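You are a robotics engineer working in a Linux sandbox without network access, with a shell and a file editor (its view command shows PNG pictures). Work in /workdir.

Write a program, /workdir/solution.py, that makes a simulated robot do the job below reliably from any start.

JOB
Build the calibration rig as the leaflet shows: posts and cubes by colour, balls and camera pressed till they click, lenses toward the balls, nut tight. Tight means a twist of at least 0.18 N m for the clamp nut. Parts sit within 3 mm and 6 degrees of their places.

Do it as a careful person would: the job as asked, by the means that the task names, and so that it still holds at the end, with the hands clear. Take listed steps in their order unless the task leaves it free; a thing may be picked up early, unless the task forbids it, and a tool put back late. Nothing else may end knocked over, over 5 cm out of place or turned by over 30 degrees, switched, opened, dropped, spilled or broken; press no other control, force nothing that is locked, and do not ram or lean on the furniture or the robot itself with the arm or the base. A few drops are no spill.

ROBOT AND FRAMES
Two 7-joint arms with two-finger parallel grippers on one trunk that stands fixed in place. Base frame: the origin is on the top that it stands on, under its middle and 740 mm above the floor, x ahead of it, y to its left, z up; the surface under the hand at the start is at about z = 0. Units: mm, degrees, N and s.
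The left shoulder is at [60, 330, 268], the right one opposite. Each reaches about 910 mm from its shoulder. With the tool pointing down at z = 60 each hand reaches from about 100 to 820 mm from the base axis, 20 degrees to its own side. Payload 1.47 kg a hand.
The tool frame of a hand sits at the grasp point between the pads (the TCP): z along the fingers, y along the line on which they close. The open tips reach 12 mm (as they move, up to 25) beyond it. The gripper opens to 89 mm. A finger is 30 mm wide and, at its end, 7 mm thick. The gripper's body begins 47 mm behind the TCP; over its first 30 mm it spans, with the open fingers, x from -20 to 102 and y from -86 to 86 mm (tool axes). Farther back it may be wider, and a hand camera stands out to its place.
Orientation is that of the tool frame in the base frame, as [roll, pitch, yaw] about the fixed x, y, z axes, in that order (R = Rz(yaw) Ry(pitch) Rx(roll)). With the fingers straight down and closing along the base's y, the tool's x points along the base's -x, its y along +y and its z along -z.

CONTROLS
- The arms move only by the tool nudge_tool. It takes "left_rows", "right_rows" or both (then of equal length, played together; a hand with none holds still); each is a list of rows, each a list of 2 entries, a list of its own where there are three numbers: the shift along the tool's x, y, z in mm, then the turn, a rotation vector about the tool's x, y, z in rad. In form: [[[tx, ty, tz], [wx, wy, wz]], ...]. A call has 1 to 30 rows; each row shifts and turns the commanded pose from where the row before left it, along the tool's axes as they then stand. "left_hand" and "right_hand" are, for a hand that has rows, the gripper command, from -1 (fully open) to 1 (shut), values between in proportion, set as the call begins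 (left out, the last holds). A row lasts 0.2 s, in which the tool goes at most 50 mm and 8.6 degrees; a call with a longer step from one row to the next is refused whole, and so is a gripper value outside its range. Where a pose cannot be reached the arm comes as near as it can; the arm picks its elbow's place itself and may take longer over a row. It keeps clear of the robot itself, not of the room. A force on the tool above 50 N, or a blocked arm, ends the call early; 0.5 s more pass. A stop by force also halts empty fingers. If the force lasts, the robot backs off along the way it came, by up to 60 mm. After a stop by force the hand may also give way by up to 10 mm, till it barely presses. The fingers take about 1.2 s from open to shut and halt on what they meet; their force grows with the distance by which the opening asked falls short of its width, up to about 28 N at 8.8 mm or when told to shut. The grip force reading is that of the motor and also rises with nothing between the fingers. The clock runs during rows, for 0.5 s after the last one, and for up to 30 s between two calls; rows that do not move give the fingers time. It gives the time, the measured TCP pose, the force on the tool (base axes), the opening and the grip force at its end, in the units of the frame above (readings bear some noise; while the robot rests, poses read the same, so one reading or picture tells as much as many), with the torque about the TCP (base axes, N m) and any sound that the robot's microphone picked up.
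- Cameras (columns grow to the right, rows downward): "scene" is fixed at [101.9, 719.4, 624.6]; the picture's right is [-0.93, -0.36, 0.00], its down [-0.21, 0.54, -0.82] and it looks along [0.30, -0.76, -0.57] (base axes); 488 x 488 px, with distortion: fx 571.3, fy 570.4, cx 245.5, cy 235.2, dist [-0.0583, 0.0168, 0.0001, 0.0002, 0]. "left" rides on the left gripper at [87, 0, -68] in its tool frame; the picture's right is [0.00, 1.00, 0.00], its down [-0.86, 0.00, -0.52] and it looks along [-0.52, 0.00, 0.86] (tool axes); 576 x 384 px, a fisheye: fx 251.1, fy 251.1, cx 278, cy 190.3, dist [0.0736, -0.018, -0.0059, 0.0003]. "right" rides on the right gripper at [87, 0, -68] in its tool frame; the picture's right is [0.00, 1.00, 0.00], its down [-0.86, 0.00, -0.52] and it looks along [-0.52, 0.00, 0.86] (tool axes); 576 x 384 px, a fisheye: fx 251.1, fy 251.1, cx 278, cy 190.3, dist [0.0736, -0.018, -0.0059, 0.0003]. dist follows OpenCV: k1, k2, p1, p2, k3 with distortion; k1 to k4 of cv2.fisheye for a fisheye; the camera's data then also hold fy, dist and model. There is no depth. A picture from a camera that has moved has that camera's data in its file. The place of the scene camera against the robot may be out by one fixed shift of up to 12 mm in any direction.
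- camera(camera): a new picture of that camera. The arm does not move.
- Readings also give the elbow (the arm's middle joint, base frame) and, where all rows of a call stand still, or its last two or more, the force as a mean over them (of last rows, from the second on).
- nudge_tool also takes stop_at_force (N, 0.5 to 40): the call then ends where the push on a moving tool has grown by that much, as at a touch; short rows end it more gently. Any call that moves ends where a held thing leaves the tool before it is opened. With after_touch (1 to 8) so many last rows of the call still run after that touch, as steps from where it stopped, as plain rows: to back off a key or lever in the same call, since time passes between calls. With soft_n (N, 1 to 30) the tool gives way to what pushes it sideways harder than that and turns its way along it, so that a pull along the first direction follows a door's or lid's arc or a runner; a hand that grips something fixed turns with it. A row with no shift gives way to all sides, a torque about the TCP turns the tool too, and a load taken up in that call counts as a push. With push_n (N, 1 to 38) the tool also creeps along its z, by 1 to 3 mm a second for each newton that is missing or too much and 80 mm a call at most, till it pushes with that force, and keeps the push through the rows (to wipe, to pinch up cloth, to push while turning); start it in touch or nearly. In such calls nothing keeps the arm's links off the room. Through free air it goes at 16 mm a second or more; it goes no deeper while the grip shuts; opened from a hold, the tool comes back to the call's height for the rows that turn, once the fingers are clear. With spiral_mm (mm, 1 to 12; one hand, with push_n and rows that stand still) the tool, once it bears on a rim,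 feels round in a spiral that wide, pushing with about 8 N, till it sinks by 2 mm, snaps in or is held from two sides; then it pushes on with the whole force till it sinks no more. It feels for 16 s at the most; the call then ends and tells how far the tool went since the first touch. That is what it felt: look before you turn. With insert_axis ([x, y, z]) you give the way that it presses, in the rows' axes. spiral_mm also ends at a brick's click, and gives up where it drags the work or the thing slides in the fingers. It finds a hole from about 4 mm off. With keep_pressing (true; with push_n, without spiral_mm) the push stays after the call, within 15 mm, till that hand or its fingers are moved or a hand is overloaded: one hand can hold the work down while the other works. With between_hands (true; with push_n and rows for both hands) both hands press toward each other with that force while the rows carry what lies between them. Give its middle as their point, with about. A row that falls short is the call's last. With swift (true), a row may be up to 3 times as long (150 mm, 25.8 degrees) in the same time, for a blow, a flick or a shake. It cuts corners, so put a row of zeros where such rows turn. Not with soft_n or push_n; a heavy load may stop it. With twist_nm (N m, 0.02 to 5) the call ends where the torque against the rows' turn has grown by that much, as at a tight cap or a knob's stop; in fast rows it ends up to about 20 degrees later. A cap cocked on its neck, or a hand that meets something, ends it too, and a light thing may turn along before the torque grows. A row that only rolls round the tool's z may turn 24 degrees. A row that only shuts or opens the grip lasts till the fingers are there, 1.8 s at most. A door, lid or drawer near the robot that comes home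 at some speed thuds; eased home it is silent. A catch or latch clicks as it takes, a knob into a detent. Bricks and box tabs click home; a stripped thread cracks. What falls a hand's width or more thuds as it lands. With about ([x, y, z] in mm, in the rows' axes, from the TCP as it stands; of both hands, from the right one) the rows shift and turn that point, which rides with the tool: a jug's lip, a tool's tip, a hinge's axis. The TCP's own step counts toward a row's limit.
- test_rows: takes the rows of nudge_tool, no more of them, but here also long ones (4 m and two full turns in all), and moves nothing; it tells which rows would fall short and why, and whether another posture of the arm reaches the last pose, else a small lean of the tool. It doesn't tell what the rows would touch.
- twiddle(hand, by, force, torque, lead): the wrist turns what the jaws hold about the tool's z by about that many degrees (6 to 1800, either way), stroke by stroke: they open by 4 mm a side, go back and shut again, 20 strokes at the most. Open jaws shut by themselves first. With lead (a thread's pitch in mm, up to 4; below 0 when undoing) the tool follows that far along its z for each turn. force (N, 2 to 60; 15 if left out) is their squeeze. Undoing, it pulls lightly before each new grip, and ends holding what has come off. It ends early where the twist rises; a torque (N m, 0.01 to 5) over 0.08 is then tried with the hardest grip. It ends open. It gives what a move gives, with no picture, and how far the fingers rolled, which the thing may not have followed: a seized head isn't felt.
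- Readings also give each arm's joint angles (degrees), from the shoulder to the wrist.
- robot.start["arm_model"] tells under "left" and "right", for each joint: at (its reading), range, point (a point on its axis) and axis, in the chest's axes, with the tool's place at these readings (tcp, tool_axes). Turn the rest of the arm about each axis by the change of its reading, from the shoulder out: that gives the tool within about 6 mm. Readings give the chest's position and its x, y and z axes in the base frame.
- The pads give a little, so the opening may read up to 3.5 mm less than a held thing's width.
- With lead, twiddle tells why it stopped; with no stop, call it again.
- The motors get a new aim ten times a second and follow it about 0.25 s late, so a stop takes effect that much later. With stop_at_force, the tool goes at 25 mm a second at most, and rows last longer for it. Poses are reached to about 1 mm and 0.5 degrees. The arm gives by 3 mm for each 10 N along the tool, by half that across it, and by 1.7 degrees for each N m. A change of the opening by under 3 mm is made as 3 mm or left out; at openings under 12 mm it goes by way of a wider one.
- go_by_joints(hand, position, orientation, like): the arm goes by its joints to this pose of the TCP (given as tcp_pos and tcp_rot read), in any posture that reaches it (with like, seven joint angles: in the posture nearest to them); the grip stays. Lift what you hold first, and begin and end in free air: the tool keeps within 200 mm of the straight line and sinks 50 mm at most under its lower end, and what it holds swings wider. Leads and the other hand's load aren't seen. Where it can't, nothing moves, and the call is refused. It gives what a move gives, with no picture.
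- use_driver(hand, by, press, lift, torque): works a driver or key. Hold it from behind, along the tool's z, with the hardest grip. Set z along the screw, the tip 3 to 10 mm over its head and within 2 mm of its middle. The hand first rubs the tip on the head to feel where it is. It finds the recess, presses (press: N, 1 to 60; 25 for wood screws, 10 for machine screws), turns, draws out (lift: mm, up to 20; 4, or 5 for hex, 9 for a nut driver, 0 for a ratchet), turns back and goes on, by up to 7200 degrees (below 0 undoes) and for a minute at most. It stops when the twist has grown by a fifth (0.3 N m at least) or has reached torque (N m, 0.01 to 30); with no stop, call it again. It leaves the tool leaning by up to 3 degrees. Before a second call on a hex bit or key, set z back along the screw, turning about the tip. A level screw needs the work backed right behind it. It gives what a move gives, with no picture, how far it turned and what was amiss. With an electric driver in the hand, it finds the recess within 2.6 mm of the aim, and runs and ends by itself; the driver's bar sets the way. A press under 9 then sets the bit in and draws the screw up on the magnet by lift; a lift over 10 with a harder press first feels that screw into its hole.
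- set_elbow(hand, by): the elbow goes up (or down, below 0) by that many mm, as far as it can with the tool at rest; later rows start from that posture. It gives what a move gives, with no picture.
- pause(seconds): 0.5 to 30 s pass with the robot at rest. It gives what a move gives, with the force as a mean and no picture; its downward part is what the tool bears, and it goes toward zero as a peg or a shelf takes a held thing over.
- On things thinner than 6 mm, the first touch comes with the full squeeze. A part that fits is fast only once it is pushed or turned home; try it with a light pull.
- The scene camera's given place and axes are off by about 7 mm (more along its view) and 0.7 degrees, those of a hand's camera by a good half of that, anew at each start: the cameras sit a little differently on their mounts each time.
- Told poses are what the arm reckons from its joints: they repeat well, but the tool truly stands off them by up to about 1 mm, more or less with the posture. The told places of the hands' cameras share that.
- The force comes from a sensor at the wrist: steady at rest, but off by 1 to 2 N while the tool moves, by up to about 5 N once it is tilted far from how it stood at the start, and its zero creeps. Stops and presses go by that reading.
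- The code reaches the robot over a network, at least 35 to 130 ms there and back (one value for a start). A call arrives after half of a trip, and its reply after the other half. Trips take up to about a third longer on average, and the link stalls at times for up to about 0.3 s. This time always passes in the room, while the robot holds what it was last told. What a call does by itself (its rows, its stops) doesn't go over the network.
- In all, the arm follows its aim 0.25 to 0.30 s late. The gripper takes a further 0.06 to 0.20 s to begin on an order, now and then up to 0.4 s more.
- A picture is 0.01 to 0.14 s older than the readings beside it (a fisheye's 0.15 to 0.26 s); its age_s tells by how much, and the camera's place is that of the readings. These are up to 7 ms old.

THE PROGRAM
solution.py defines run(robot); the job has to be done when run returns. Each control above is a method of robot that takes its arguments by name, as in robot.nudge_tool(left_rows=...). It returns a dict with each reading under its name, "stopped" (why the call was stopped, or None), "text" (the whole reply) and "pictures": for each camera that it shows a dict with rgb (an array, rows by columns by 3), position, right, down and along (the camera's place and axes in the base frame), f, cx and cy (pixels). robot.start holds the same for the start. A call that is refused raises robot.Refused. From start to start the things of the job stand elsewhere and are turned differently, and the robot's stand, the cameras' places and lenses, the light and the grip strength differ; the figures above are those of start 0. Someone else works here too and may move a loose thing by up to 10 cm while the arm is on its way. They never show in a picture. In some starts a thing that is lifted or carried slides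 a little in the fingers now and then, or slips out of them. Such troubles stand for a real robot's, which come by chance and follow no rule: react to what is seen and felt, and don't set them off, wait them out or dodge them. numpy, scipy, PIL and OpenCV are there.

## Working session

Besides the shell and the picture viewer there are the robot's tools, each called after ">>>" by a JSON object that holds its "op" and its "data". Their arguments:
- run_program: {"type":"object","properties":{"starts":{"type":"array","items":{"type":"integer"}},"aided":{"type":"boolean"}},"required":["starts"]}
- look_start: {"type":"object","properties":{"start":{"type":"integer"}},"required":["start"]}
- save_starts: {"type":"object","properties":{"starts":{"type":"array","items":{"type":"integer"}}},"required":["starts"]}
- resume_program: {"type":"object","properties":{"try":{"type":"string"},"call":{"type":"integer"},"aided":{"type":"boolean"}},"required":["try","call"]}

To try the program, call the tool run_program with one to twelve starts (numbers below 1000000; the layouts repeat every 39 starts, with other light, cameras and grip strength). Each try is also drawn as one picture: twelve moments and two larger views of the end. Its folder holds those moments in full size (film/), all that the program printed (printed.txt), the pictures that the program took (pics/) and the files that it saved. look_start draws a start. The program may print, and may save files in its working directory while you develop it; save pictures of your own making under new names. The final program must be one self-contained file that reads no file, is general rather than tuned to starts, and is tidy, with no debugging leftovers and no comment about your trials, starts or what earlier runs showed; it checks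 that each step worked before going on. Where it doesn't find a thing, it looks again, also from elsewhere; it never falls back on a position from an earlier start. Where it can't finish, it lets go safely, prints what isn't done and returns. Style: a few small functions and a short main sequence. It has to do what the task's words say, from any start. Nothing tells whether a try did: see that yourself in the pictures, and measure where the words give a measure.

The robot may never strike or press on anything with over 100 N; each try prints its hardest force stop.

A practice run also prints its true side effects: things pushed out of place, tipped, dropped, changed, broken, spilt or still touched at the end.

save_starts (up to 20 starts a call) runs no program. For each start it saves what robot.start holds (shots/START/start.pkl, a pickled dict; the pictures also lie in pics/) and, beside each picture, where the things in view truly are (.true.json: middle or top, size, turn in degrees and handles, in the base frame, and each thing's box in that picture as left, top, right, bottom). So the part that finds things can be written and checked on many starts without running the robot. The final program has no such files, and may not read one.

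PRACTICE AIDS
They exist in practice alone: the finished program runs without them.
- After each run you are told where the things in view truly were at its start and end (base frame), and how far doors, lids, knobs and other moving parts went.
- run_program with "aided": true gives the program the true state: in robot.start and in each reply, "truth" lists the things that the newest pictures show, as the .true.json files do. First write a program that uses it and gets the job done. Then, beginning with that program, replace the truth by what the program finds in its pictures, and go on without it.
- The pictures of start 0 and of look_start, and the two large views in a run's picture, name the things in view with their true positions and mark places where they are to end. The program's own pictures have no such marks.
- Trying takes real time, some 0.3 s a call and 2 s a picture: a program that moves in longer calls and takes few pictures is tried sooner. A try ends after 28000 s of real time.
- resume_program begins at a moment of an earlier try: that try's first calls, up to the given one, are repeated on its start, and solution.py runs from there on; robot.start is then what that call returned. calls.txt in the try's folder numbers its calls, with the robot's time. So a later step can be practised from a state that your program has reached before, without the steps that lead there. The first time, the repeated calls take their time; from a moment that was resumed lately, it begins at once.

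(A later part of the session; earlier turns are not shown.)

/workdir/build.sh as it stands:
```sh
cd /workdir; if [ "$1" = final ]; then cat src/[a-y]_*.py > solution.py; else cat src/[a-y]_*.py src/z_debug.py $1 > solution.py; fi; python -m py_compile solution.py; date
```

```bash
cd /workdir; cat src/e_bench.py
```

```text
# ---------------------------------------------------------------- knowing the bench

LIKELY, SURE = 0.12, 0.25
STANDING = np.array([1, 1, 0.5, 0, 0, 1])
LEANING = np.array([1, 1, 1, 0.8, 0.8, 1])
DRAWINGS = [box(210, (10, 300), (-1, 0)).at(pose(z=5, yaw=-90, roll=60))]


class Bench:
    """Where things are: the frames of the loose parts by kind, and the seats that are filled."""

    def __init__(self):
        self.base = self.leaflet = None
        self.fixtures = [box((100, 800), 800, (0, 130))]
        self.loose = {kind: [] for kind in ORDER}
        self.false_leads = {kind: [] for kind in ORDER}
        self.built = []

    def missing(self, kind):
        return [index for index in range(len(kind.seats)) if (kind, index) not in self.built]

    def solids(self):
        parts = [(kind.shape.solids, frame) for kind in ORDER for frame in self.loose[kind]]
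        parts += [(kind.shape.solids, self.base @ kind.seats[index]) for kind, index in self.built]
        parts += [(BASE.solids, self.base), ([*EASEL, WALL], self.leaflet)]
        return TRUNK + ARM_FEET + self.fixtures + [solid.at(frame) for solids, frame in parts for solid in solids]

    def heights(self):
        return Heights(self.solids())

    def spots(self, centre, radius):
        """Places where a further part could lie, on the bench or on something flat."""
        spots = spots_near(centre, radius, 5)
        floor = -1 - self.heights().gap(spots, 0) + 100 * (spots[:, 0] < -80)
        return np.vstack([spots[floor < 22], (spots + floor[:, None] * UP)[(floor > 5) & (floor < 22)]])


def spots_near(centre, radius, step):
    offsets = np.array(list(product(*[np.arange(-radius, radius + 1, step)] * 2, [0])))
    return offsets[norm(offsets) <= radius] + np.multiply(centre, (1.0, 1, 0))


def stood_at(spots, stances):
    frames = np.broadcast_to(stances, (len(spots), *stances.shape[-3:])).copy()
    frames[..., :3, 3] += spots[:, None]
    return frames.reshape(-1, 4, 4)


def match(shape, frame, views, slack=1.0):
    return score(shape, frame[None], views, slack)[0]


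def find_large(shape, views, centre, radius, step=20, freedom=ON_TABLE):
    """The pose of the base, the leaflet or the tray, or None."""
    frames = stood_at(spots_near(centre, radius, step), np.array([pose(yaw=yaw) for yaw in range(0, 360, 8)]))
    if shape is LEAFLET:
        frames = frames[angle(frames[:, :3, 0], frames[:, :3, 3]) < 60]
    frame = search(shape, frames, views, step / 2, freedom, count=32)[0]
    return fit(shape, frame, views, 2 * freedom) if match(shape, frame, views, 2) > 0.2 else None


def promising(shape, spots, views):
    """The spots at which most views show some edge and the shape's main colour."""
    votes, shown = np.zeros((2, len(spots)))
    for view in views:
        colour = spread(view.features[BINS + COLOURS.index(shape.solids[0].colour)], 8)
        cue = (colour > 110) & (cv2.blur(view.features[:BINS].max(0), (25, 25)) > 6)
        cells = view.cells(view.project(spots + 15 * UP))
        weight = view.open[cells] / norm(spots - view.eye()) ** 4
        votes += weight * cue[cells]
        shown += weight
    return spots[votes > 0.55 * shown]


def find_parts(kind, rests, spots, views, count, freedom, centre):
    """The frames near these spots that match the part, the best and nearest to the centre first."""
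    shape, stances = kind.shape, kind.stances(rests)
    if len(spots) > 100:
        spots = promising(shape, spots, views)
    if len(spots) > 80 * count:
        sample = stances[np.random.default_rng(0).integers(len(stances), size=(len(spots), min(len(stances), 6)))]
        merit = score(shape, stood_at(spots, sample), views, 3).reshape(len(spots), -1).max(1)
        spots = spots[np.argsort(-merit)[:80 * count]]
    frames, found = stood_at(spots, stances), []
    scores = score(shape, frames, views, 3)
    while len(found) < count and len(frames):
        near = norm(shape.centre(frames) - shape.centre(frames[scores.argmax()])) < 20
        found.append(search(shape, frames[near], views, 3, freedom, count=12)[0])
        near |= norm(shape.centre(frames) - shape.centre(found[-1])) < 20
        frames, scores = frames[~near], scores[~near]
    found = [frame for frame in found if match(shape, frame, views, 2) > LIKELY]
    return sorted(found, key=lambda frame: (norm(frame[:3, 3] - centre) / 1500) ** 2 - match(shape, frame, views))


def measure(kind, centre, views):
    """The pose of the part that lies at about this place, or None. It has fallen over only if that is plain."""
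    spots = np.vstack([spots_near(centre, 10, 5) + z * UP for z in (0, 6, 12, 17)])
    best, merit = None, 0
    for rests, freedom, doubt in ((kind.rests, STANDING, 0), (kind.rests, LEANING, 0.04), (kind.falls, LEANING, 0.1)):
        for frame in find_parts(kind, rests, spots, views, 1, freedom, centre):
            frame = fit(kind.shape, frame, views, (1, 1, 1, 3, 3, 3))
            if match(kind.shape, frame, views) > max(merit + doubt, SURE):
                best, merit = levelled(kind, frame), match(kind.shape, frame, views) - doubt
    return best


def levelled(kind, frame):
    """The frame without the slight tilts that measuring leaves; a round part gets a level y axis."""
    steep = np.argmax(abs(frame[2, :3]))
    axis = frame[:3, steep] * np.sign(frame[2, steep])
    if angle(axis, UP) < (15 if kind is BALL else 180 / kind.shape.radius) and (steep == 2 or kind.symmetry != ROUND):
        return kind.shape.moved(frame, np.r_[0, 0, 0, unit(np.cross(axis, UP)) * angle(axis, UP)])
    return frame @ pose(yaw=np.degrees(np.arctan2(frame[2, 1], frame[2, 0])) * (kind.symmetry == ROUND))


def picture(arms, bench, shaded=False):
    """A view in which the leaflet's drawings are left out."""
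    view = arms.view(shaded)
    view.cover(DRAWINGS * (not shaded), bench.leaflet)
    return view


def look_at(arms, bench, target, distance, count=1, views=()):
    """These views and so many more of the target."""
    heights, views = bench.heights(), list(views)
    for _ in range(count):
        tool = viewpoint(target, distance, heights, arms.hand, arms.outline(), views)
        if tool is None:
            raise Setback("there is no place to look from")
        arms.travel(tool, heights)
        views.append(picture(arms, bench))
    return views


def get_bearings(arms, bench):
    """Finds the leaflet and the base in the first pictures, turning the wrists for more if need be."""
    views = {hand: View(arms.robot.start["pictures"][hand], arms.cameras[hand], 89) for hand in SHOULDER}
    for hand in [*SHOULDER] * 5:
        if hand not in views:
            arms.hand = hand
            place = to_polar(hand, arms.tool())
            turns = np.linspace(0, 1.2 if place[6] < 1.6 else -4.4, 5)
            arms.move(*from_polar(hand, place + turns[:, None] * np.eye(7)[6]))
        view = views.pop(hand, None) or arms.view(False)
        if bench.leaflet is None:
            bench.leaflet = find_large(LEAFLET, [view], (550, 0, 0), 400, freedom=STANDING)
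        if bench.base is None:
            bench.base = find_large(BASE, [view], (350, 0, 0), 350, freedom=STANDING)
        if bench.base is not None and bench.leaflet is not None:
            return
    raise Setback("the base or the leaflet is nowhere to be seen")


def calibrate(bench, views):
    """Finds how a hand's camera really sits, from its views of the base."""
    clear = [view for view in views[3:] if view.shows(carry(bench.base, BASE.corners)).mean() > 0.8]
    for slack, used in ((10, views[:3]), (2, views[:3] + clear)):
        frames = [search(BASE, bench.base[None], [view], slack, np.array([1, 1, 1, 0.05, 0.05, 0.2]))[0] for view in used]
        frames = [fit(BASE, frame, [view], (5, 5, 5, 1, 1, 1), reach=4) for frame, view in zip(frames, used)]
        views[0].camera.mount, bench.base = fit_mount(BASE, frames, used)


def scan(arms, bench, attempt=0):
    """Views all round the hand's shoulder; they differ from attempt to attempt."""
    heights, views = bench.heights(), []
    bearings = sorted(range(-80, 90, 38), reverse=bool(abs(arms.tool()[1, 3]) > 400))
    for tool in arms.around(bearings, (300, 430, 360)[attempt % 3], 270, -90 * (-1) ** attempt, heights):
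        with suppress(Setback):
            arms.travel(tool, heights)
            views.append(picture(arms, bench))
    return views


def find_holders(bench, views):
    """The solids of the mast's stand, of the rack under the posts and of the tray beside it."""
    holders = [(STAND, frame) for frame in bench.loose[MAST]]
    posts = np.array([frame[:3, 3] for kind in POSTS for frame in bench.loose[kind]])
    if len(posts):
        posts = posts[norm(posts - np.median(posts, 0)) <= max(120, norm(posts - np.median(posts, 0)).min())]
        (x, y), sides, yaw = cv2.minAreaRect(posts[:, :2].astype(np.float32))
        holders += [(RACK, pose(x, y, yaw=yaw + 90 * (sides[0] < sides[1]))),
                    (TRAY.solids[:1] + RACK[1:], find_large(TRAY, views, (x, y, 0), 170, 10))]
    return [solid.at(frame) for solids, frame in holders if frame is not None for solid in solids]


def first_survey(arms, bench):
    """Calibrates both hand cameras, then finds the parts and the holders they stand in."""
    views = []
    for _ in SHOULDER:
        arms.use(OTHER[arms.hand], bench.heights())
        own = []
        for x in (-60, 70, 0):
            own = look_at(arms, bench, carry(bench.base, [(x, 0, PLATE_TOP)])[0], 250, views=own)
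        own += scan(arms, bench)
        calibrate(bench, own)
        views += own
    bench.fixtures = [box(135, 80, (0, 30)).at(bench.base)]
    centre = bench.base[:3, 3]
    for kind in ORDER:
        found = find_parts(MAST_IN_STAND if kind is MAST else kind, kind.rests, bench.spots(centre, 750), views,
                           len(kind.seats) + 3, STANDING, centre)
        bench.loose[kind] = found[:len(kind.seats)]
    bench.fixtures = find_holders(bench, views)


def nearer_hand(place):
    """The hand that looks at this place more easily."""
    return min(SHOULDER, key=lambda hand: norm(place - SHOULDER[hand]))


def look_for(arms, bench, kind, place, attempt):
    """Looks for a part, however it may lie: round the place where it was lost, or else all over the bench."""
    if place is None:
        views = scan(arms, bench, attempt)
        arms.use(OTHER[arms.hand], bench.heights())
        views += scan(arms, bench, attempt)
        place, radius = bench.base[:3, 3], 750
    else:
        arms.use(nearer_hand(place), bench.heights())
        views, radius = look_at(arms, bench, place * (1, 1, 0), 260, 3), 230
    spots = bench.spots(place, radius)
    for lead in bench.false_leads[kind][-3:]:
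        spots = spots[norm((spots - lead)[:, :2]) > 10]
    bench.loose[kind][:0] = find_parts(kind, kind.rests + kind.falls, spots, views, 5, LEANING, place)[:1]


def inspect(arms, bench, kind, count):
    """Measures the next loose part from so many sides."""
    centre = kind.shape.centre(bench.loose[kind][0])
    views = look_at(arms, bench, centre, 160, count)
    frame = measure(kind, centre, views)
    if frame is None:
        del bench.loose[kind][0]
        bench.false_leads[kind] += [centre] * (count > 2)
        raise Lost("it isn't where it was seen", centre)
    bench.loose[kind][0] = frame
    return views


def locate_base(arms, bench, views):
    """Updates the base's pose, looking again from elsewhere if these views don't show it where it was."""
    frame = bench.base
    for distance in (260, 350, 450, None):
        if frame is not None:
            frame = fit(BASE, frame, views, 0.4 * ON_TABLE)
            if match(BASE, frame, views) > SURE:
                bench.base = frame
                return
        if distance:
            views = look_at(arms, bench, BASE.centre(bench.base), distance, views=views)[-1:]
            still = match(BASE, bench.base, views, 2) > 0.4
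            frame = bench.base if still else find_large(BASE, views, bench.base[:3, 3], distance / 2)
    raise Setback("the base is out of sight")
```

```bash
cd /workdir; cat src/f_job.py src/z_debug.py
```

```text
# ---------------------------------------------------------------- building

# Offsets at which to feel for a seat, across and along the line on which the fingers close.
PROBES = sorted(((1.8 * i + 0.9 * (j % 2), 1.5 * j) for i in range(-4, 5) for j in range(-2, 3)),
                key=lambda offset: np.hypot(offset[0] / 2, offset[1]))[:25]


def choose_plan(arms, bench, kind, seat, attempt):
    """The plan for the next loose part; later attempts try other grips."""
    frame = bench.loose[kind].pop(0)
    plan = plan_move(kind, frame, bench.base @ seat, bench.heights(), [arms.hand, OTHER[arms.hand]], 0.5 * attempt)
    bench.loose[kind].insert(0, frame)
    return plan


def pick(arms, bench, kind, plan, views):
    """Takes the part after a last look from just above it."""
    shape, opening, heights = kind.shape, plan.width + PLAY, bench.heights()
    arms.use(plan.hand, heights)
    arms.set_opening(opening)
    arms.travel(pose(z=45) @ plan.source @ plan.grip, heights)
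    view = picture(arms, bench, shaded=True)
    source = fit(shape, plan.source, [view] + [other for other in views if other.camera is view.camera], (1, 1, 0.5, 0, 0, 2))
    if match(shape, source, [view], 1.5) < 0.05 and view.shows(carry(source, shape.points)).mean() > 0.7:
        raise Setback("it has moved")
    grasp = source @ plan.grip
    arms.move(pose(z=36) @ grasp)
    arms.move(grasp, stop_at_force=7)
    if arms.above(grasp) > 3:
        arms.let_go(opening)
        raise Setback("something is in the fingers' way")
    arms.settle(grasp)
    arms.set_opening(0)
    if not -3.5 < arms.read("width") - plan.width < 2 and (plan.seated or arms.read("width") < 8):
        arms.let_go(opening)
        raise Setback("the fingers didn't close on it squarely")
    del bench.loose[kind][0]
    arms.load, arms.least_width = carry(np.linalg.inv(plan.grip), shape.points[::8]), 0.55 * arms.read("width")
    arms.move(pose(z=25) @ arms.tool(), step=8)


def check_grip(arms, kind, plan, view):
    """Corrects the plan's grip by where the part shows between the fingers; it may have slid or swung."""
    shape, tool = kind.shape, arms.tool()
    jaw, leeway = tool[:3, 1], np.repeat([0.4, 15 / shape.radius], 3)
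    held = fit(shape, tool @ np.linalg.inv(plan.grip), [view], leeway)
    pivot = carry(held, [kind.hold])[0]
    sideways = unit(np.cross(jaw, view.eye() - pivot))
    shifts, swings = np.array(list(product(np.arange(-8, 8.1, 0.5), [0] if kind is BALL else range(-20, 21)))).T
    slid = pose(*pivot) @ motion(np.hstack([np.outer(shifts, sideways), np.outer(swings, jaw)])) @ pose(*-pivot) @ held
    merit = sum(score(shape, slid, [view], slack) for slack in (0.5, 1)) - 0.02 * abs(shifts) - 0.05 * abs(swings) ** 0.5
    held = fit(shape, slid[merit.argmax()], [view], leeway)
    plan.grip = np.linalg.inv(held) @ tool
    view.cover(shape.solids, held)


def aim(bench, kind, seat, view):
    """The seat's pose, corrected by the sight of the built part that bears it."""
    bearers = [(other, bench.base @ other.seats[index]) for other, index in bench.built
               if (other is BRACKET if kind is CAMERA else norm((other.seats[index] - seat)[:2, 3]) < 1 and kind is not NUT)]
    for other, frame in bearers[:1]:
        seen = fit(other.shape, frame, [view], (0.15, 0.15, 0.05, 0.1, 0.1, 0.4))
        return seen @ np.linalg.inv(frame) @ bench.base @ seat
    return bench.base @ seat


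def feel_for_seat(arms, kind, goal):
    """Lowers the part gently at the goal and round it; returns the goal at which it sinks in, or None."""
    jaw, before = goal[:3, 1] * (1, 1, 0), goal
    for sideways, along in PROBES:
        spot = pose(*(sideways * np.cross(jaw, UP) + along * jaw)) @ goal
        arms.move(*[pose(z=kind.depth + 6) @ place for place in (before, spot)], pose(z=kind.depth + 3) @ spot, step=6)
        arms.move(pose(z=kind.depth - 5) @ spot, step=0.7, stop_at_force=2)
        if arms.clicked or arms.above(goal) < max(kind.depth - 3, 0.6 * kind.depth):
            return spot
        before = spot


def press(arms, goal, force, lowest):
    """Pushes toward the goal and beyond in small steps, up to a click, this force or the lowest height."""
    for _ in range(20):
        if arms.clicked or arms.read("contact_force")[2] > force or arms.above(goal) < lowest:
            break
        arms.move(pose(z=arms.above(goal) - 2.4) @ goal, step=1.3)


def screw_home(arms, goal):
    arms.load = None
    for _ in range(6):
        stopped = arms.call("twiddle", hand=arms.hand, by=1800, lead=1, torque=0.25, force=15)
        if stopped:
            return "torque" in stopped and arms.above(goal) < 3
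    return False


def insert(arms, kind, goal):
    """Puts the part into its seat by feel; True if it went home."""
    arms.clicked = False
    arms.settle(pose(z=kind.depth + 6) @ goal)
    spot = feel_for_seat(arms, kind, goal)
    if spot is None:
        return False
    if kind is NUT:
        return screw_home(arms, spot)
    if kind.finish == "click":
        press(arms, spot, 36, -3)
        return arms.clicked
    arms.move(pose(z=-4) @ spot, step=2, stop_at_force=6)
    if arms.above(goal) > 2:
        arms.nudge([STILL] * 2, push_n=15, spiral_mm=3, insert_axis=(-arms.tool()[2, :3]).tolist())
    return arms.above(goal) < 3.5


def deliver(arms, bench, kind, plan, seat):
    """Carries the held part to its seat and puts it in; False if it is still in the hand."""
    for look in range(3):
        heights = bench.heights()
        target = best_target(kind, plan, (bench.base @ seat)[None], heights)
        if target is None:
            break
        turned = np.linalg.inv(bench.base) @ target
        arms.travel(pose(z=kind.depth + 14) @ target @ plan.grip, heights)
        view = picture(arms, bench, shaded=True)
        check_grip(arms, kind, plan, view)
        if look == 0:
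            locate_base(arms, bench, [view])
        goal = aim(bench, kind, turned, view) @ plan.grip
        if norm((arms.tool() - pose(z=kind.depth + 14) @ goal)[:3, 3]) < 6 and angle(arms.tool()[:3, 2], goal[:3, 2]) < 4:
            if insert(arms, kind, goal):
                return True
            arms.move(pose(z=kind.depth + 6) @ arms.tool(), step=6)
            break
    return False


def lay_down(arms, bench, kind, plan):
    """Sets the held part down on a bare place, or else where it was."""
    heights, target = bench.heights(), plan.target
    if plan.seated:
        target = best_target(kind, plan, rest_frames(kind, arms.tool()[:3, 3], heights), heights)
    target = plan.source if target is None else target
    arms.travel(pose(z=30) @ target @ plan.grip, heights)
    arms.move(pose(z=-2) @ target @ plan.grip, step=2.5, stop_at_force=3)
    bench.loose[kind].insert(0, target)
    arms.let_go(plan.width + PLAY)


def is_seated(kind, frame, views):
    seen = fit(kind.shape, frame, views, (0.5, 0.5, 0.5, 1, 1, 1), reach=4)
    return match(kind.shape, seen, views) > LIKELY and norm(kind.shape.centre(seen) - kind.shape.centre(frame)) < 4


def confirm(arms, bench, kind, seat):
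    """Makes sure that the part shows in its seat, from where the hand is or else from two sides."""
    if not is_seated(kind, bench.base @ seat, [picture(arms, bench, shaded=True)]):
        centre = kind.shape.centre(bench.base @ seat)
        views = look_at(arms, bench, centre, 160, 2)
        locate_base(arms, bench, views)
        if not is_seated(kind, bench.base @ seat, views):
            raise Lost("it didn't stay in its seat", centre)


def move_part(arms, bench, kind, seat, attempt):
    """Fetches a part and seats it, or lays it down for a better grip; True once it is seated."""
    plan = choose_plan(arms, bench, kind, seat, attempt)
    arms.use(plan.hand if np.isfinite(plan.cost) else nearer_hand(plan.source[:3, 3]), bench.heights())
    views = inspect(arms, bench, kind, 3 if attempt else 2)
    plan = choose_plan(arms, bench, kind, seat, attempt)
    if not np.isfinite(plan.cost):
        bench.loose[kind].append(bench.loose[kind].pop(0))
        raise Setback("no grip reaches it")
    pick(arms, bench, kind, plan, views)
    try:
        if plan.seated and deliver(arms, bench, kind, plan, seat):
            arms.let_go(plan.width + PLAY)
            confirm(arms, bench, kind, seat)
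            return True
    finally:
        if arms.load is not None:
            lay_down(arms, bench, kind, plan)
    return False


def install(arms, bench, kind, index):
    """Fills one seat, trying anew after each setback."""
    lost_at = None
    for attempt in range(12):
        place, lost_at = lost_at, None
        try:
            if place is not None or not bench.loose[kind]:
                look_for(arms, bench, kind, place, attempt)
            if bench.loose[kind] and move_part(arms, bench, kind, kind.seats[index], attempt):
                return bench.built.append((kind, index))
        except Lost as lost:
            print(f"{kind.name}: {lost}")
            lost_at = lost.place if attempt % 4 < 3 else None
        except Setback as setback:
            print(f"{kind.name}: {setback}")
    raise Setback(f"the {kind.name} didn't go in")


def run(robot):
    arms, bench = Arms(robot), Bench()
    try:
        get_bearings(arms, bench)
        first_survey(arms, bench)
        for kind in ORDER:
            for index in bench.missing(kind):
                install(arms, bench, kind, index)
        print("Done: the rig is built.")
    except Setback as setback:
        print(f"Not done ({setback}):", ", ".join(kind.name for kind in ORDER if bench.missing(kind)))
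    arms.move(pose(z=max(260 - arms.tool()[2, 3], 0)) @ arms.tool())


import pickle as _pk, time as _tm, builtins as _bi, traceback as _tb
np.set_printoptions(precision=1, suppress=True, linewidth=200)
_log = open('log.txt', 'w', buffering=1); _t0 = _tm.time(); _meta = []; _G = {}
def LOG(*a): _bi.print('%4.0f' % (_tm.time() - _t0), *a, file=_log)
def desc(T): return 'None' if T is None else '%s %s' % (T[:3, 3].round(1), Rotation.from_matrix(T[:3, :3]).as_euler('ZYX', degrees=True).round(1))
class _Spy:
    def __init__(s, r): s.r, s.start, s.Refused, s.n = r, r.start, r.Refused, 0
    def __getattr__(s, name):
        def f(**k):
            s.n += 1; a = _G['arms']; h = a.hand
            l = getattr(s.r, name)(**k)
            who = '<'.join(x.name for x in _tb.extract_stack()[::-1][1:7] if x.name not in ('call', 'nudge', 'view', 'picture', 'w', 'run', '<module>'))
            if name == 'camera':
                _meta.append(dict(call=s.n, hand=h, who=who, pic={k: v for k, v in l['pictures'][h].items() if k != 'rgb'}, mount=a.cameras[h].mount.copy(), grey=a.cameras[h].grey,
                                  width=a.read('width'), tool=a.tool(), truth=l.get('truth'), note=dict(_G.get('note', {}))))
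                _pk.dump(_meta, open('meta.pkl', 'wb')); LOG('  #%d PIC %d %s' % (s.n, len(_meta) - 1, who)); _G['truth'] = l.get('truth')
            elif 'time' in l:
                txt = ' / '.join(x for x in l['text'].split('\n') if not x.startswith(('time', 'left_', 'right_', 'chest', 'left joints', 'right joints', 'stopped in', 'the commanded')))
                if name != 'pause' or txt: LOG('  #%d %s %s t%.0f' % (s.n, who, h[0], l['time']), l[h + '_tcp_pos'], l[h + '_tcp_rot'], 'F', l[h + '_contact_force'], 'w', l[h + '_width'],
                    'J', np.round(l[h + '_joint angles']).astype(int).tolist(), 'STOP ' + l['stopped'][:90] if l['stopped'] else '', txt[:260])
            return l
        return f
_ai = Arms.__init__
def _init(s, r):
    _G['arms'] = s
    for h in SHOULDER: r.start.setdefault('pictures', {}).setdefault(h, dict(rgb=np.full((384, 576, 3), 128)))
    _ai(s, _Spy(r))
def _restore(robot, blob):
    import base64
    st = _pk.loads(base64.b64decode(blob)); arms, bench = Arms(robot), Bench(); K = {k.name: k for k in ORDER}
    arms.hand = st['hand']
    for h, (g, m) in st['cams'].items(): arms.cameras[h].grey, arms.cameras[h].mount = g, m
    bench.base, bench.leaflet, bench.fixtures = st['base'], st['leaflet'], [Solid(c) for c in st['fix']]
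    bench.loose = {K[k]: v for k, v in st['loose'].items()}; bench.built = [(K[k], i) for k, i in st['built']]
    return arms, bench
import warnings; warnings.filterwarnings('ignore', 'Gimbal')
Arms.__init__ = _init
def print(*a):
    LOG('PRINT', *a)
    if 'done' in str(a[0]).lower(): _bi.print(*a)
_NM = {'mast': 'camera mast', 'orange cube': 'orange tag cube', 'green cube': 'green tag cube', 'ball': 'marker ball', 'bracket': 'camera bracket', 'nut': 'clamp nut', 'camera': 'stereo camera'}
def _tr(kind, T):
    c = carry(T, kind.shape.corners); c = (c.min(0) + c.max(0)) / 2
    t = [t for t in _G.get('truth') or [] if t['name'] == _NM.get(kind.name, kind.name) and norm(c - t['centre']) < 25]
    return 'truth-est %s yaw %s tilt %s' % (t[0]['centre'] - c, t[0]['yaw'], t[0]['tilt']) if t else ''
def _wrap(name, before=None, after=None):
    f = globals()[name]
    def w(*a, **k):
        b = before(*a, **k) if before else None
        r = f(*a, **k)
        if after: after(r, b, *a, **k)
        return r
    globals()[name] = w
_ev = []
def _note(what, **k): _ev.append(dict(what=what, pic=len(_meta) - 1, **k)); _pk.dump(_ev, open('ev.pkl', 'wb'))
def _state(arms, bench): return dict(base=bench.base, leaflet=bench.leaflet, fix=[s.corners for s in bench.fixtures], loose={k.name: list(v) for k, v in bench.loose.items()},
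    built=[(k.name, i) for k, i in bench.built], hand=arms.hand, cams={h: (c.grey, c.mount) for h, c in arms.cameras.items()}, call=arms.robot.n)
_wrap('calibrate', None, lambda r, b, bench, v: LOG('CAL', desc(bench.base), 'mount', desc(v[0].camera.mount), ['%.2f' % match(BASE, bench.base, [x]) for x in v[:3]]))
_wrap('find_parts', None, lambda r, b, kind, rests, spots, views, *a: LOG('FIND', kind.name, len(spots), ['%s %.2f' % (kind.shape.centre(f).astype(int), match(kind.shape, f, views)) for f in r]))
_wrap('install', lambda arms, bench, kind, i: (LOG('INSTALL', kind.name, i, 'call', arms.robot.n), _note('install', kind=kind.name, index=i, state=_state(arms, bench))))
_wrap('inspect', None, lambda r, b, arms, bench, kind, n: (LOG('SEEN', kind.name, desc(bench.loose[kind][0]), '%.2f' % match(kind.shape, bench.loose[kind][0], r), _tr(kind, bench.loose[kind][0])), _note('seen', kind=kind.name, frame=bench.loose[kind][0], state=_state(arms, bench))))
_wrap('pick', lambda arms, bench, kind, p, v: LOG('PLAN', kind.name, p.hand, 'seated' if p.seated else 'VIA ' + desc(p.target), 'cost %.1f w %.1f' % (p.cost, p.width), 'tilts %.0f %.0f' % (angle((p.source @ p.grip)[:3, 2], -UP), angle((p.target @ p.grip)[:3, 2], -UP)), 'hold', carry(np.linalg.inv(p.grip), [kind.hold])[0]))
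def _cg(r, g, arms, kind, p, view):
    a, b = np.linalg.inv(g), np.linalg.inv(p.grip); T = arms.tool(); view = View(view.picture, view.camera, arms.read('width'), True)
    LOG('GRIP', kind.name, 'foot', (b - a)[:3, 3], 'rot', Rotation.from_matrix((b @ g)[:3, :3]).as_rotvec(degrees=True), '%.2f->%.2f' % (match(kind.shape, T @ a, [view], .5), match(kind.shape, T @ b, [view], .5)), _tr(kind, T @ b))
    _note('grip', kind=kind.name, before=T @ a, frame=T @ b)
_wrap('check_grip', lambda arms, kind, p, view: p.grip, _cg)
_wrap('locate_base', lambda arms, bench, v: bench.base, lambda r, b, arms, bench, v: LOG('BASE moved', (bench.base - b)[:2, 3], desc(bench.base), '%.2f' % match(BASE, bench.base, v)))
_wrap('aim', None, lambda r, b, bench, kind, seat, view: (LOG('AIM', desc(np.linalg.inv(bench.base @ seat) @ r)), _note('aim', kind=kind.name, frame=r, base=bench.base)))
_wrap('feel_for_seat', lambda arms, kind, goal: arms.robot.n, lambda r, b, arms, kind, goal: LOG('FELT', kind.name, 'probes', (arms.robot.n - b) // 2, None if r is None else np.round(PROBES[(arms.robot.n - b) // 2 - 1], 1), 'h %.1f' % arms.above(goal)))
_wrap('insert', None, lambda r, b, arms, kind, goal: LOG('INSERT', kind.name, r, 'off(tool axes)', goal[:3, :3].T @ (arms.tool() - goal)[:3, 3], 'dz %.1f' % (arms.tool() - goal)[2, 3], 'F', arms.read('contact_force')))
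def _is(r, b, kind, frame, views):
    seen = fit(kind.shape, frame, views, (0.5, 0.5, 0.5, 1, 1, 1), reach=4); _note('seated', kind=kind.name, frame=seen, ok=r)
    LOG('SEATED', kind.name, r, kind.shape.centre(seen) - kind.shape.centre(frame), '%.1f deg' % angle(seen[:3, :3].T, frame[:3, :3].T).max(), '%.2f' % match(kind.shape, seen, views), _tr(kind, frame))
_wrap('is_seated', None, _is)
```

```bash
cd /workdir; sh build.sh; cat lg.sh; ls; ls runs 2>/dev/null | tail
```

```text
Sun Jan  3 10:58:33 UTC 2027
# usage: sh lg.sh run [regex to keep] ; compact log
grep -v '^ *[0-9]*   #' runs/$1/log.txt | grep -E "${2:-.}" | sed -E 's/ +/ /g; s/\[ /[/g; s/ \]/]/g; s/-0\. /0 /g; s/-0\.\]/0]/g; s/\. / /g; s/\.\]/]/g; s/truth-est/T/; s/off\(tool axes\)/off/' | cut -c1-${3:-150}
__pycache__
build.sh
c1.py
c2.py
cal0.pkl
dev.py
e1.py
e2.py
e3.py
e4.py
e4lib.py
e5.py
e6.py
ed.py
g1.py
g2.py
g3.py
g4.py
g5.py
lg.sh
lib0.py
m1.py
meas.py
mont.py
pics
res.py
runs
shots
solution.py
src
start0
t1.py
t2.py
t3.py
t4.py
t5.py
t6.py
t7.py
t8.py
t9.py
tmp
tr.py
v.py
x1.py
x2.py
014_start17
014_start18
014_start3
014_start4
014_start8
015_start0
015_start18
015_start3
016_start3
017_start3
```

>>> {"op": "run_program", "data": {"starts": [3,18,4,8], "aided": true}}

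```text
start 3: the program ran to its end; ended at 9 s after 4 calls; force stops 0; side effects: none; picture: runs/018_start3/film.png
truly, at the start (base frame, mm): rig base middle [455.0, -55.0, 17.0], turned -89.0 degrees; red post middle [392.0, -342.0, 29.0], turned -90.0 degrees; yellow post middle [392.0, -238.0, 39.0], turned -90.0 degrees; blue post middle [448.0, -290.0, 49.0], turned -90.0 degrees; red post middle [392.0, -290.0, 29.0], turned -90.0 degrees; blue post middle [448.0, -342.0, 49.0], turned -90.0 degrees; yellow post middle [448.0, -238.0, 39.0], turned -90.0 degrees; green tag cube middle [246.0, 176.0, 17.0], turned -88.0 degrees; orange tag cube middle [327.0, 286.0, 17.0], turned 168.0 degrees; camera mast middle [460.0, 170.0, 66.0], turned -90.0 degrees; camera bracket middle [172.0, 30.0, 9.0], turned 125.0 degrees; marker ball middle [150.0, -260.0, 11.0], turned -127.0 degrees; marker ball middle [272.0, -290.0, 19.0], turned -90.0 degrees; marker ball middle [180.0, -321.0, 11.0], turned -14.0 degrees; marker ball middle [328.0, -238.0, 19.0], turned -90.0 degrees; marker ball middle [353.0, -324.0, 13.0], turned 85.0 degrees
truly, at the end (base frame, mm): rig base middle [455.0, -55.0, 17.0], turned -89.0 degrees; red post middle [392.0, -342.0, 29.0], turned -90.0 degrees; yellow post middle [392.0, -238.0, 39.0], turned -90.0 degrees; blue post middle [448.0, -290.0, 49.0], turned -90.0 degrees; red post middle [392.0, -290.0, 29.0], turned -90.0 degrees; blue post middle [448.0, -342.0, 49.0], turned -90.0 degrees; yellow post middle [448.0, -238.0, 39.0], turned -90.0 degrees; green tag cube middle [246.0, 176.0, 17.0], turned -88.0 degrees; orange tag cube middle [327.0, 286.0, 17.0], turned 168.0 degrees; camera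 mast middle [460.0, 170.0, 66.0], turned -90.0 degrees; camera bracket middle [172.0, 30.0, 9.0], turned 125.0 degrees; marker ball middle [150.0, -260.0, 11.0], turned -127.0 degrees; marker ball middle [272.0, -290.0, 19.0], turned -90.0 degrees; marker ball middle [180.0, -321.0, 11.0], turned -14.0 degrees; marker ball middle [328.0, -238.0, 19.0], turned -90.0 degrees; marker ball middle [353.0, -324.0, 13.0], turned 85.0 degrees
Not done (the arm has no free way): mast, orange cube, green cube, blue post, yellow post, red post, ball, bracket, nut, camera

start 18: the program ran to its end; ended at 1850 s after 1037 calls; force stops 0; side effects: none; picture: runs/018_start18/film.png
truly, at the start (base frame, mm): rig base middle [461.0, 38.0, 17.0], turned -85.0 degrees; red post middle [392.0, -242.0, 29.0], turned -90.0 degrees; yellow post middle [392.0, -138.0, 39.0], turned -90.0 degrees; blue post middle [448.0, -190.0, 49.0], turned -90.0 degrees; red post middle [392.0, -190.0, 29.0], turned -90.0 degrees; blue post middle [448.0, -242.0, 49.0], turned -90.0 degrees; yellow post middle [448.0, -138.0, 39.0], turned -90.0 degrees; green tag cube middle [304.0, 131.0, 17.0], turned -59.0 degrees; orange tag cube middle [152.0, 246.0, 17.0], turned 93.0 degrees; camera mast middle [460.0, 270.0, 66.0], turned -90.0 degrees; camera bracket middle [332.0, 341.0, 9.0], turned 9.0 degrees; marker ball middle [185.0, -160.0, 11.0], turned 104.0 degrees; marker ball middle [272.0, -190.0, 19.0], turned -90.0 degrees; marker ball middle [167.0, -244.0, 11.0], turned 74.0 degrees; marker ball middle [328.0, -138.0, 19.0], turned -90.0 degrees; marker ball middle [328.0, -190.0, 19.0], turned -90.0 degrees
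truly, at the end (base frame, mm): rig base middle [461.0, 38.0, 17.0], turned -85.0 degrees; red post middle [511.0, -71.0, 38.0], turned 46.0 degrees; yellow post middle [516.0, 68.0, 48.0], turned 149.0 degrees; blue post middle [432.0, -79.0, 58.0], turned -8.0 degrees; red post middle [401.0, 57.0, 38.0], turned 38.0 degrees; blue post middle [523.0, -2.0, 58.0], turned -94.0 degrees; yellow post middle [407.0, -13.0, 48.0], turned 7.0 degrees; green tag cube middle [396.0, 122.0, 29.0], turned 95.0 degrees; orange tag cube middle [508.0, 132.0, 29.0], turned 95.0 degrees; camera mast middle [450.0, 144.0, 75.0], turned -175.0 degrees; camera bracket middle [452.0, 121.0, 123.0], turned -85.0 degrees; marker ball middle [407.0, -13.0, 93.0], turned 66.0 degrees; marker ball middle [401.0, 57.0, 73.0], turned -73.0 degrees; marker ball middle [511.0, -71.0, 73.0], turned -176.0 degrees; marker ball middle [432.0, -79.0, 113.0], turned -107.0 degrees; marker ball middle [523.0, -2.0, 113.0], turned -109.0 degrees
Done: the rig is built.

start 4: the program ran to its end; ended at 1482 s after 845 calls; force stops 0; side effects: none; picture: runs/018_start4/film.png
truly, at the start (base frame, mm): rig base middle [291.0, 72.0, 17.0], turned -180.0 degrees; red post middle [292.0, -242.0, 29.0], turned -90.0 degrees; yellow post middle [292.0, -138.0, 39.0], turned -90.0 degrees; blue post middle [348.0, -190.0, 49.0], turned -90.0 degrees; red post middle [292.0, -190.0, 29.0], turned -90.0 degrees; blue post middle [348.0, -242.0, 49.0], turned -90.0 degrees; yellow post middle [348.0, -138.0, 39.0], turned -90.0 degrees; green tag cube middle [133.0, 233.0, 17.0], turned -111.0 degrees; orange tag cube middle [195.0, 302.0, 17.0], turned -107.0 degrees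; camera mast middle [360.0, 270.0, 66.0], turned -90.0 degrees; camera bracket middle [297.0, 380.0, 9.0], turned 160.0 degrees; marker ball middle [74.0, -57.0, 11.0], turned -90.0 degrees; marker ball middle [103.0, -225.0, 11.0], turned -67.0 degrees; marker ball middle [47.0, -143.0, 11.0], turned -95.0 degrees; marker ball middle [228.0, -138.0, 19.0], turned -90.0 degrees; marker ball middle [254.0, -185.0, 12.0], turned 89.0 degrees
truly, at the end (base frame, mm): rig base middle [291.0, 72.0, 17.0], turned -180.0 degrees; red post middle [316.0, 130.0, 38.0], turned -93.0 degrees; yellow post middle [316.0, 14.0, 48.0], turned 37.0 degrees; blue post middle [178.0, 111.0, 58.0], turned 41.0 degrees; red post middle [179.0, 31.0, 38.0], turned 59.0 degrees; blue post middle [247.0, 13.0, 58.0], turned -140.0 degrees; yellow post middle [246.0, 129.0, 48.0], turned -92.0 degrees; green tag cube middle [381.0, 128.0, 29.0], turned 0.0 degrees; orange tag cube middle [382.0, 16.0, 29.0], turned -180.0 degrees; camera mast middle [399.0, 72.0, 75.0], turned -179.0 degrees; camera bracket middle [297.0, 380.0, 9.0], turned 160.0 degrees; marker ball middle [316.0, 14.0, 93.0], turned 180.0 degrees; marker ball middle [103.0, -225.0, 11.0], turned -67.0 degrees; marker ball middle [47.0, -143.0, 11.0], turned -95.0 degrees; marker ball middle [179.0, 31.0, 73.0], turned -20.0 degrees; marker ball middle [254.0, -185.0, 12.0], turned 89.0 degrees
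Not done (the ball didn't go in): ball, bracket, nut, camera

start 8: the program ran to its end; ended at 1660 s after 959 calls; force stops 0; side effects: none; picture: runs/018_start8/film.png
truly, at the start (base frame, mm): rig base middle [358.0, 227.0, 17.0], turned -97.0 degrees; red post middle [342.0, -92.0, 29.0], turned -90.0 degrees; yellow post middle [342.0, 12.0, 39.0], turned -90.0 degrees; blue post middle [398.0, -40.0, 49.0], turned -90.0 degrees; red post middle [342.0, -40.0, 29.0], turned -90.0 degrees; blue post middle [398.0, -92.0, 49.0], turned -90.0 degrees; yellow post middle [398.0, 12.0, 39.0], turned -90.0 degrees; green tag cube middle [189.0, 356.0, 17.0], turned -42.0 degrees; orange tag cube middle [120.0, 582.0, 17.0], turned -28.0 degrees; camera mast middle [410.0, 420.0, 66.0], turned -90.0 degrees; camera bracket middle [340.0, 556.0, 9.0], turned -124.0 degrees; marker ball middle [132.0, 190.0, 11.0], turned -102.0 degrees; marker ball middle [4.0, 97.0, 11.0], turned -67.0 degrees; marker ball middle [118.0, -153.0, 11.0], turned 107.0 degrees; marker ball middle [223.0, 154.0, 11.0], turned -139.0 degrees; marker ball middle [278.0, -40.0, 19.0], turned -90.0 degrees
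truly, at the end (base frame, mm): rig base middle [358.0, 227.0, 17.0], turned -97.0 degrees; yellow post middle [418.0, 245.0, 48.0], turned -59.0 degrees; blue post middle [304.0, 120.0, 58.0], turned -85.0 degrees; red post middle [384.0, 110.0, 38.0], turned -59.0 degrees; blue post middle [410.0, 175.0, 58.0], turned -69.0 degrees; yellow post middle [295.0, 190.0, 48.0], turned -96.0 degrees; orange tag cube middle [425.0, 309.0, 29.0], turned 173.0 degrees; camera mast middle [371.0, 334.0, 75.0], turned -97.0 degrees; camera bracket middle [340.0, 556.0, 9.0], turned -124.0 degrees; marker ball middle [295.0, 190.0, 93.0], turned 14.0 degrees; marker ball middle [4.0, 97.0, 11.0], turned -67.0 degrees; marker ball middle [410.0, 175.0, 113.0], turned -142.0 degrees; marker ball middle [418.0, 245.0, 93.0], turned -98.0 degrees; marker ball middle [384.0, 110.0, 73.0], turned -151.0 degrees; clamp nut middle [323.0, 413.0, 9.0], turned -37.0 degrees; stereo camera middle [424.0, 487.0, 15.0], turned 147.0 degrees
Not done (the ball didn't go in): ball, bracket, nut, camera
```

```bash
cd /workdir; cat runs/018_start3/log.txt | cut -c1-250; sh lg.sh 018_start18 'INSTALL|PLAN|FELT|INSERT|PRINT|SEATED|CAL' 130
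```

```text
   5   #1 move<travel<park<use r t4 [295.6, -481.4, 307.4] [179.8, 0.2, -151.4] F [-0.2, 0.3, 0.4] w 88.8 J [-52, -41, 13, 138, 9, 83, 109]  
   6   #2 move<travel<park<use r t6 [184.1, -580.1, 299.6] [-179.7, -0.2, -118.5] F [-0.1, -0.1, 0.3] w 88.8 J [-50, -41, -10, 140, -6, 81, 62]  
   7   #3 move<travel<park<use r t8 [59.6, -690.0, 290.7] [179.9, 0.0, -90.0] F [0.1, -0.2, 0.3] w 88.8 J [-47, -29, -35, 129, -17, 77, 16]  
   7 PRINT Not done (the arm has no free way): mast, orange cube, green cube, blue post, yellow post, red post, ball, bracket, nut, camera
   8   #4 move<_run_code l t9 [527.1, 13.4, 295.8] [179.9, 0.1, -179.9] F [-0.1, 0.0, 0.1] w 88.8 J [12, 19, 27, 84, -9, 79, -140]  
 35 CAL [460.9 37.5 0] [-84.5 0 0] mount [2.1 1.3 -12.1] [0.1 0.5 0.2] ['0.77', '0.72', '0.70']
 74 CAL [460.5 37.7 -0.1] [-84.6 0 0] mount [0.2 8.6 5.6] [0 0.4 0] ['0.65', '0.71', '0.76']
 94 INSTALL mast 0 call 75
 115 PLAN mast left seated cost 0.0 w 20.4 tilts 0 0 hold [0 0 5]
 134 FELT mast probes 1 [0 0] h 17.5
 137 INSERT mast True off [0.1 -0.2 0.3] dz -0.3 F [0.5, 0.7, 0.3]
 139 SEATED mast True [-0.5 1.2 0.1] 1.5 deg 0.36 T [-0.7 0 0.1] yaw -175.0 tilt 0
 139 INSTALL orange cube 0 call 110
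 147 PLAN orange cube left seated cost 3.5 w 34.6 tilts 30 30 hold [0 0 11.4]
 173 FELT orange cube probes 1 [0 0] h 8.4
 175 INSERT orange cube True off [-0.1 -0.2 -0.2] dz 0.2 F [0.2, 0.8, 0.5]
 177 SEATED orange cube True [0.6 0.3 0.1] 0.2 deg 0.61 T [0.2 0 0] yaw 95.0 tilt 0
 177 INSTALL green cube 0 call 146
 193 PLAN green cube right seated cost 1.6 w 34.6 tilts 20 20 hold [0 0 11.4]
 216 FELT green cube probes 1 [0 0] h 9.1
 217 INSERT green cube True off [0.1 0.8 -0.5] dz 0.5 F [0.2, -0.3, 1.5]
 220 SEATED green cube True [0.1 0 0.1] 0.2 deg 0.54 T [-0.1 0.5 0] yaw 95.0 tilt 0
 220 INSTALL blue post 0 call 188
 229 PLAN blue post right seated cost 0.0 w 12.0 tilts 0 0 hold [0 0 4.9]
 267 FELT blue post probes 7 [0.9 1.5] h 9.1
 269 INSERT blue post True off [-1 0.8 0.6] dz -0.6 F [-0.4, -0.2, 0.9]
 273 SEATED blue post True [0.3 0.2 0] 0.3 deg 0.61 T [0.9 -0.2 0.1] yaw -94.0 tilt 0
 273 INSTALL blue post 1 call 232
 284 PLAN blue post right seated cost 0.0 w 12.0 tilts 0 0 hold [0 0 4.9]
 307 FELT blue post probes 1 [0 0] h 8.6
 310 INSERT blue post True off [-0.2 0.4 0.3] dz -0.3 F [-0.2, -1.1, 1.2]
 313 SEATED blue post True [-0.2 0.3 -0.1] 0.4 deg 0.54 T [-0.2 0.6 0.1] yaw -8.0 tilt 0
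 313 INSTALL yellow post 0 call 263
 323 PLAN yellow post right seated cost 0.0 w 12.0 tilts 0 0 hold [0 0 4.9]
 448 FELT yellow post probes 25 None h 13.9
 448 INSERT yellow post False off [-1.7 3 -13.9] dz 13.9 F [0.1, -0.1, 0.7]
 473 PLAN yellow post right seated cost 0.1 w 12.0 tilts 0 0 hold [0 0 4.9]
 519 FELT yellow post probes 3 [1.8 0] h 8.6
 522 INSERT yellow post True off [-1.3 0.2 0.4] dz -0.4 F [0.1, -0.2, 1.3]
 528 SEATED yellow post True [-0.2 0.3 0.3] 0.4 deg 0.66 T [-0.3 -0.1 0.1] yaw 149.0 tilt 0
 528 INSTALL yellow post 1 call 398
 539 PLAN yellow post right seated cost 0.0 w 12.0 tilts 0 0 hold [0 0 4.9]
 568 FELT yellow post probes 2 [-1.8 0] h 8.2
 570 INSERT yellow post True off [1.7 -0.1 -1.5] dz 1.5 F [-0.4, -0.6, 0.9]
 572 SEATED yellow post True [0.2 -0.3 0.1] 0.5 deg 0.63 T [0.1 -0.5 0.1] yaw 7.0 tilt 0
 572 INSTALL red post 0 call 435
 581 PLAN red post right seated cost 0.2 w 12.0 tilts 0 0 hold [0 0 11.9]
 688 FELT red post probes 25 None h 13.6
 688 INSERT red post False off [-1.8 2.2 -13.6] dz 13.6 F [-0.3, -0.8, 0.8]
 718 PLAN red post right seated cost 0.3 w 12.0 tilts 0 0 hold [0 0 11.9]
 808 FELT red post probes 25 None h 13.9
 808 INSERT red post False off [-1.9 3 -14] dz 13.9 F [-0.3, -0.2, 1.1]
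 831 PLAN red post right seated cost 0.4 w 12.0 tilts 0 0 hold [0 0 11.9]
 855 FELT red post probes 1 [0 0] h 9.6
 858 INSERT red post True off [0.5 0.2 -0.1] dz 0.1 F [0.5, -1.0, 1.5]
 861 SEATED red post True [0.1 0 -0.2] 0.8 deg 0.57 T [0.5 -0.1 0.1] yaw 46.0 tilt 0
 861 INSTALL red post 1 call 643
 874 PLAN red post right seated cost 0.2 w 12.0 tilts 0 0 hold [0 0 11.9]
 910 FELT red post probes 3 [1.8 0] h 10.9
 913 INSERT red post True off [-1 -0.4 0.7] dz -0.7 F [-0.9, 1.9, 0.5]
 916 SEATED red post True [-0.2 0 0] 1.2 deg 0.59 T [-0.5 0.3 0.1] yaw 38.0 tilt 0
 916 INSTALL ball 0 call 682
 928 PLAN ball right seated cost 4.6 w 24.1 tilts 30 40 hold [8 0 17.9]
 960 FELT ball probes 2 [-1.8 0] h 1.9
 965 INSERT ball True off [0.7 1 2.2] dz -1.2 F [-0.3, 0.8, 9.2]
 969 SEATED ball True [0.1 -0.4 0.7] 0.0 deg 0.65 T [0.4 0.7 -1] yaw -175.0 tilt 0
 969 INSTALL ball 1 call 721
 990 PLAN ball left seated cost 0.3 w 24.1 tilts 0 0 hold [0 0 11.9]
1017 FELT ball probes 1 [0 0] h 1.5
1024 INSERT ball True off [0.8 -0.4 0.4] dz -0.4 F [-0.6, 1.1, 11.4]
1028 SEATED ball True [0.3 -0.5 0.1] 0.3 deg 0.50 T [0.4 0.1 -0.9] yaw -73.0 tilt 0
1028 INSTALL ball 2 call 764
1048 PLAN ball right seated cost 4.3 w 24.1 tilts 36 40 hold [8 0 17.9]
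1083 FELT ball probes 2 [-1.8 0] h 1.2
1088 INSERT ball True off [0.7 0.1 2.2] dz -1.2 F [0.3, -0.2, 8.2]
1092 SEATED ball True [-0.4 0.1 0.7] 0.1 deg 0.61 
1092 INSTALL ball 3 call 809
1102 PLAN ball right seated cost 5.4 w 24.1 tilts 25 50 hold [8 0 17.9]
1133 FELT ball probes 2 [-1.8 0] h 1.3
1136 INSERT ball True off [0 -0.3 2] dz -1.3 F [1.4, 0.0, 6.5]
1140 SEATED ball True [-0.2 0 0.6] 0.1 deg 0.59 T [0.8 -0.8 -0.9] yaw 66.0 tilt 0
1140 INSTALL ball 4 call 849
1153 PLAN ball right seated cost 0.3 w 24.1 tilts 0 0 hold [0 0 11.9]
1172 FELT ball probes 1 [0 0] h 2.1
1178 INSERT ball True off [0.6 -0.2 0.6] dz -0.6 F [0.1, 0.0, 12.8]
1182 SEATED ball True [0.2 0.5 0.1] 0.2 deg 0.62 T [0.6 -0.5 -0.9] yaw -109.0 tilt 0
1182 INSTALL ball 5 call 884
1195 PLAN ball right seated cost 0.3 w 24.1 tilts 0 0 hold [0 0 11.9]
1219 FELT ball probes 1 [0 0] h 1.4
1222 INSERT ball True off [0.6 -0.2 0.1] dz -0.1 F [-0.4, -0.3, 8.0]
1227 SEATED ball True [-0.3 0.5 0.1] 0.7 deg 0.46 T [0.7 -0.3 -1] yaw -107.0 tilt 0
1227 INSTALL bracket 0 call 918
1245 PLAN bracket left seated cost 1.5 w 56.0 tilts 10 10 hold [8 0 14.6]
1272 FELT bracket probes 1 [0 0] h 11.0
1276 INSERT bracket True off [0 -0.6 -0.4] dz 0.3 F [0.3, 1.5, 0.2]
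1279 SEATED bracket True [-0.5 -0.3 0.2] 1.9 deg 0.48 T [0.1 -0.3 -0.9] yaw -85.0 tilt 4
1279 INSTALL nut 0 call 956
1288 PLAN nut left seated cost 2.1 w 26.8 tilts 0 0 hold [0 0 18.8]
1329 FELT nut probes 3 [1.8 0] h 6.2
1543 INSERT nut True off [0.1 0.1 -0.7] dz 0.7 F [0.4, 1.2, -0.8]
1546 SEATED nut True [-0.3 0.3 0] 0.2 deg 0.50 
1546 INSTALL camera 0 call 995
1554 PLAN camera left seated cost 0.2 w 46.0 tilts 0 0 hold [0 0 10.2]
1578 FELT camera probes 1 [0 0] h 0.3
1601 INSERT camera True off [0.7 -0.2 1.6] dz -1.6 F [-1.8, -6.9, 30.5]
1605 SEATED camera True [0.1 0.1 0.2] 0.8 deg 0.23 
1605 PRINT Done: the rig is built.
```

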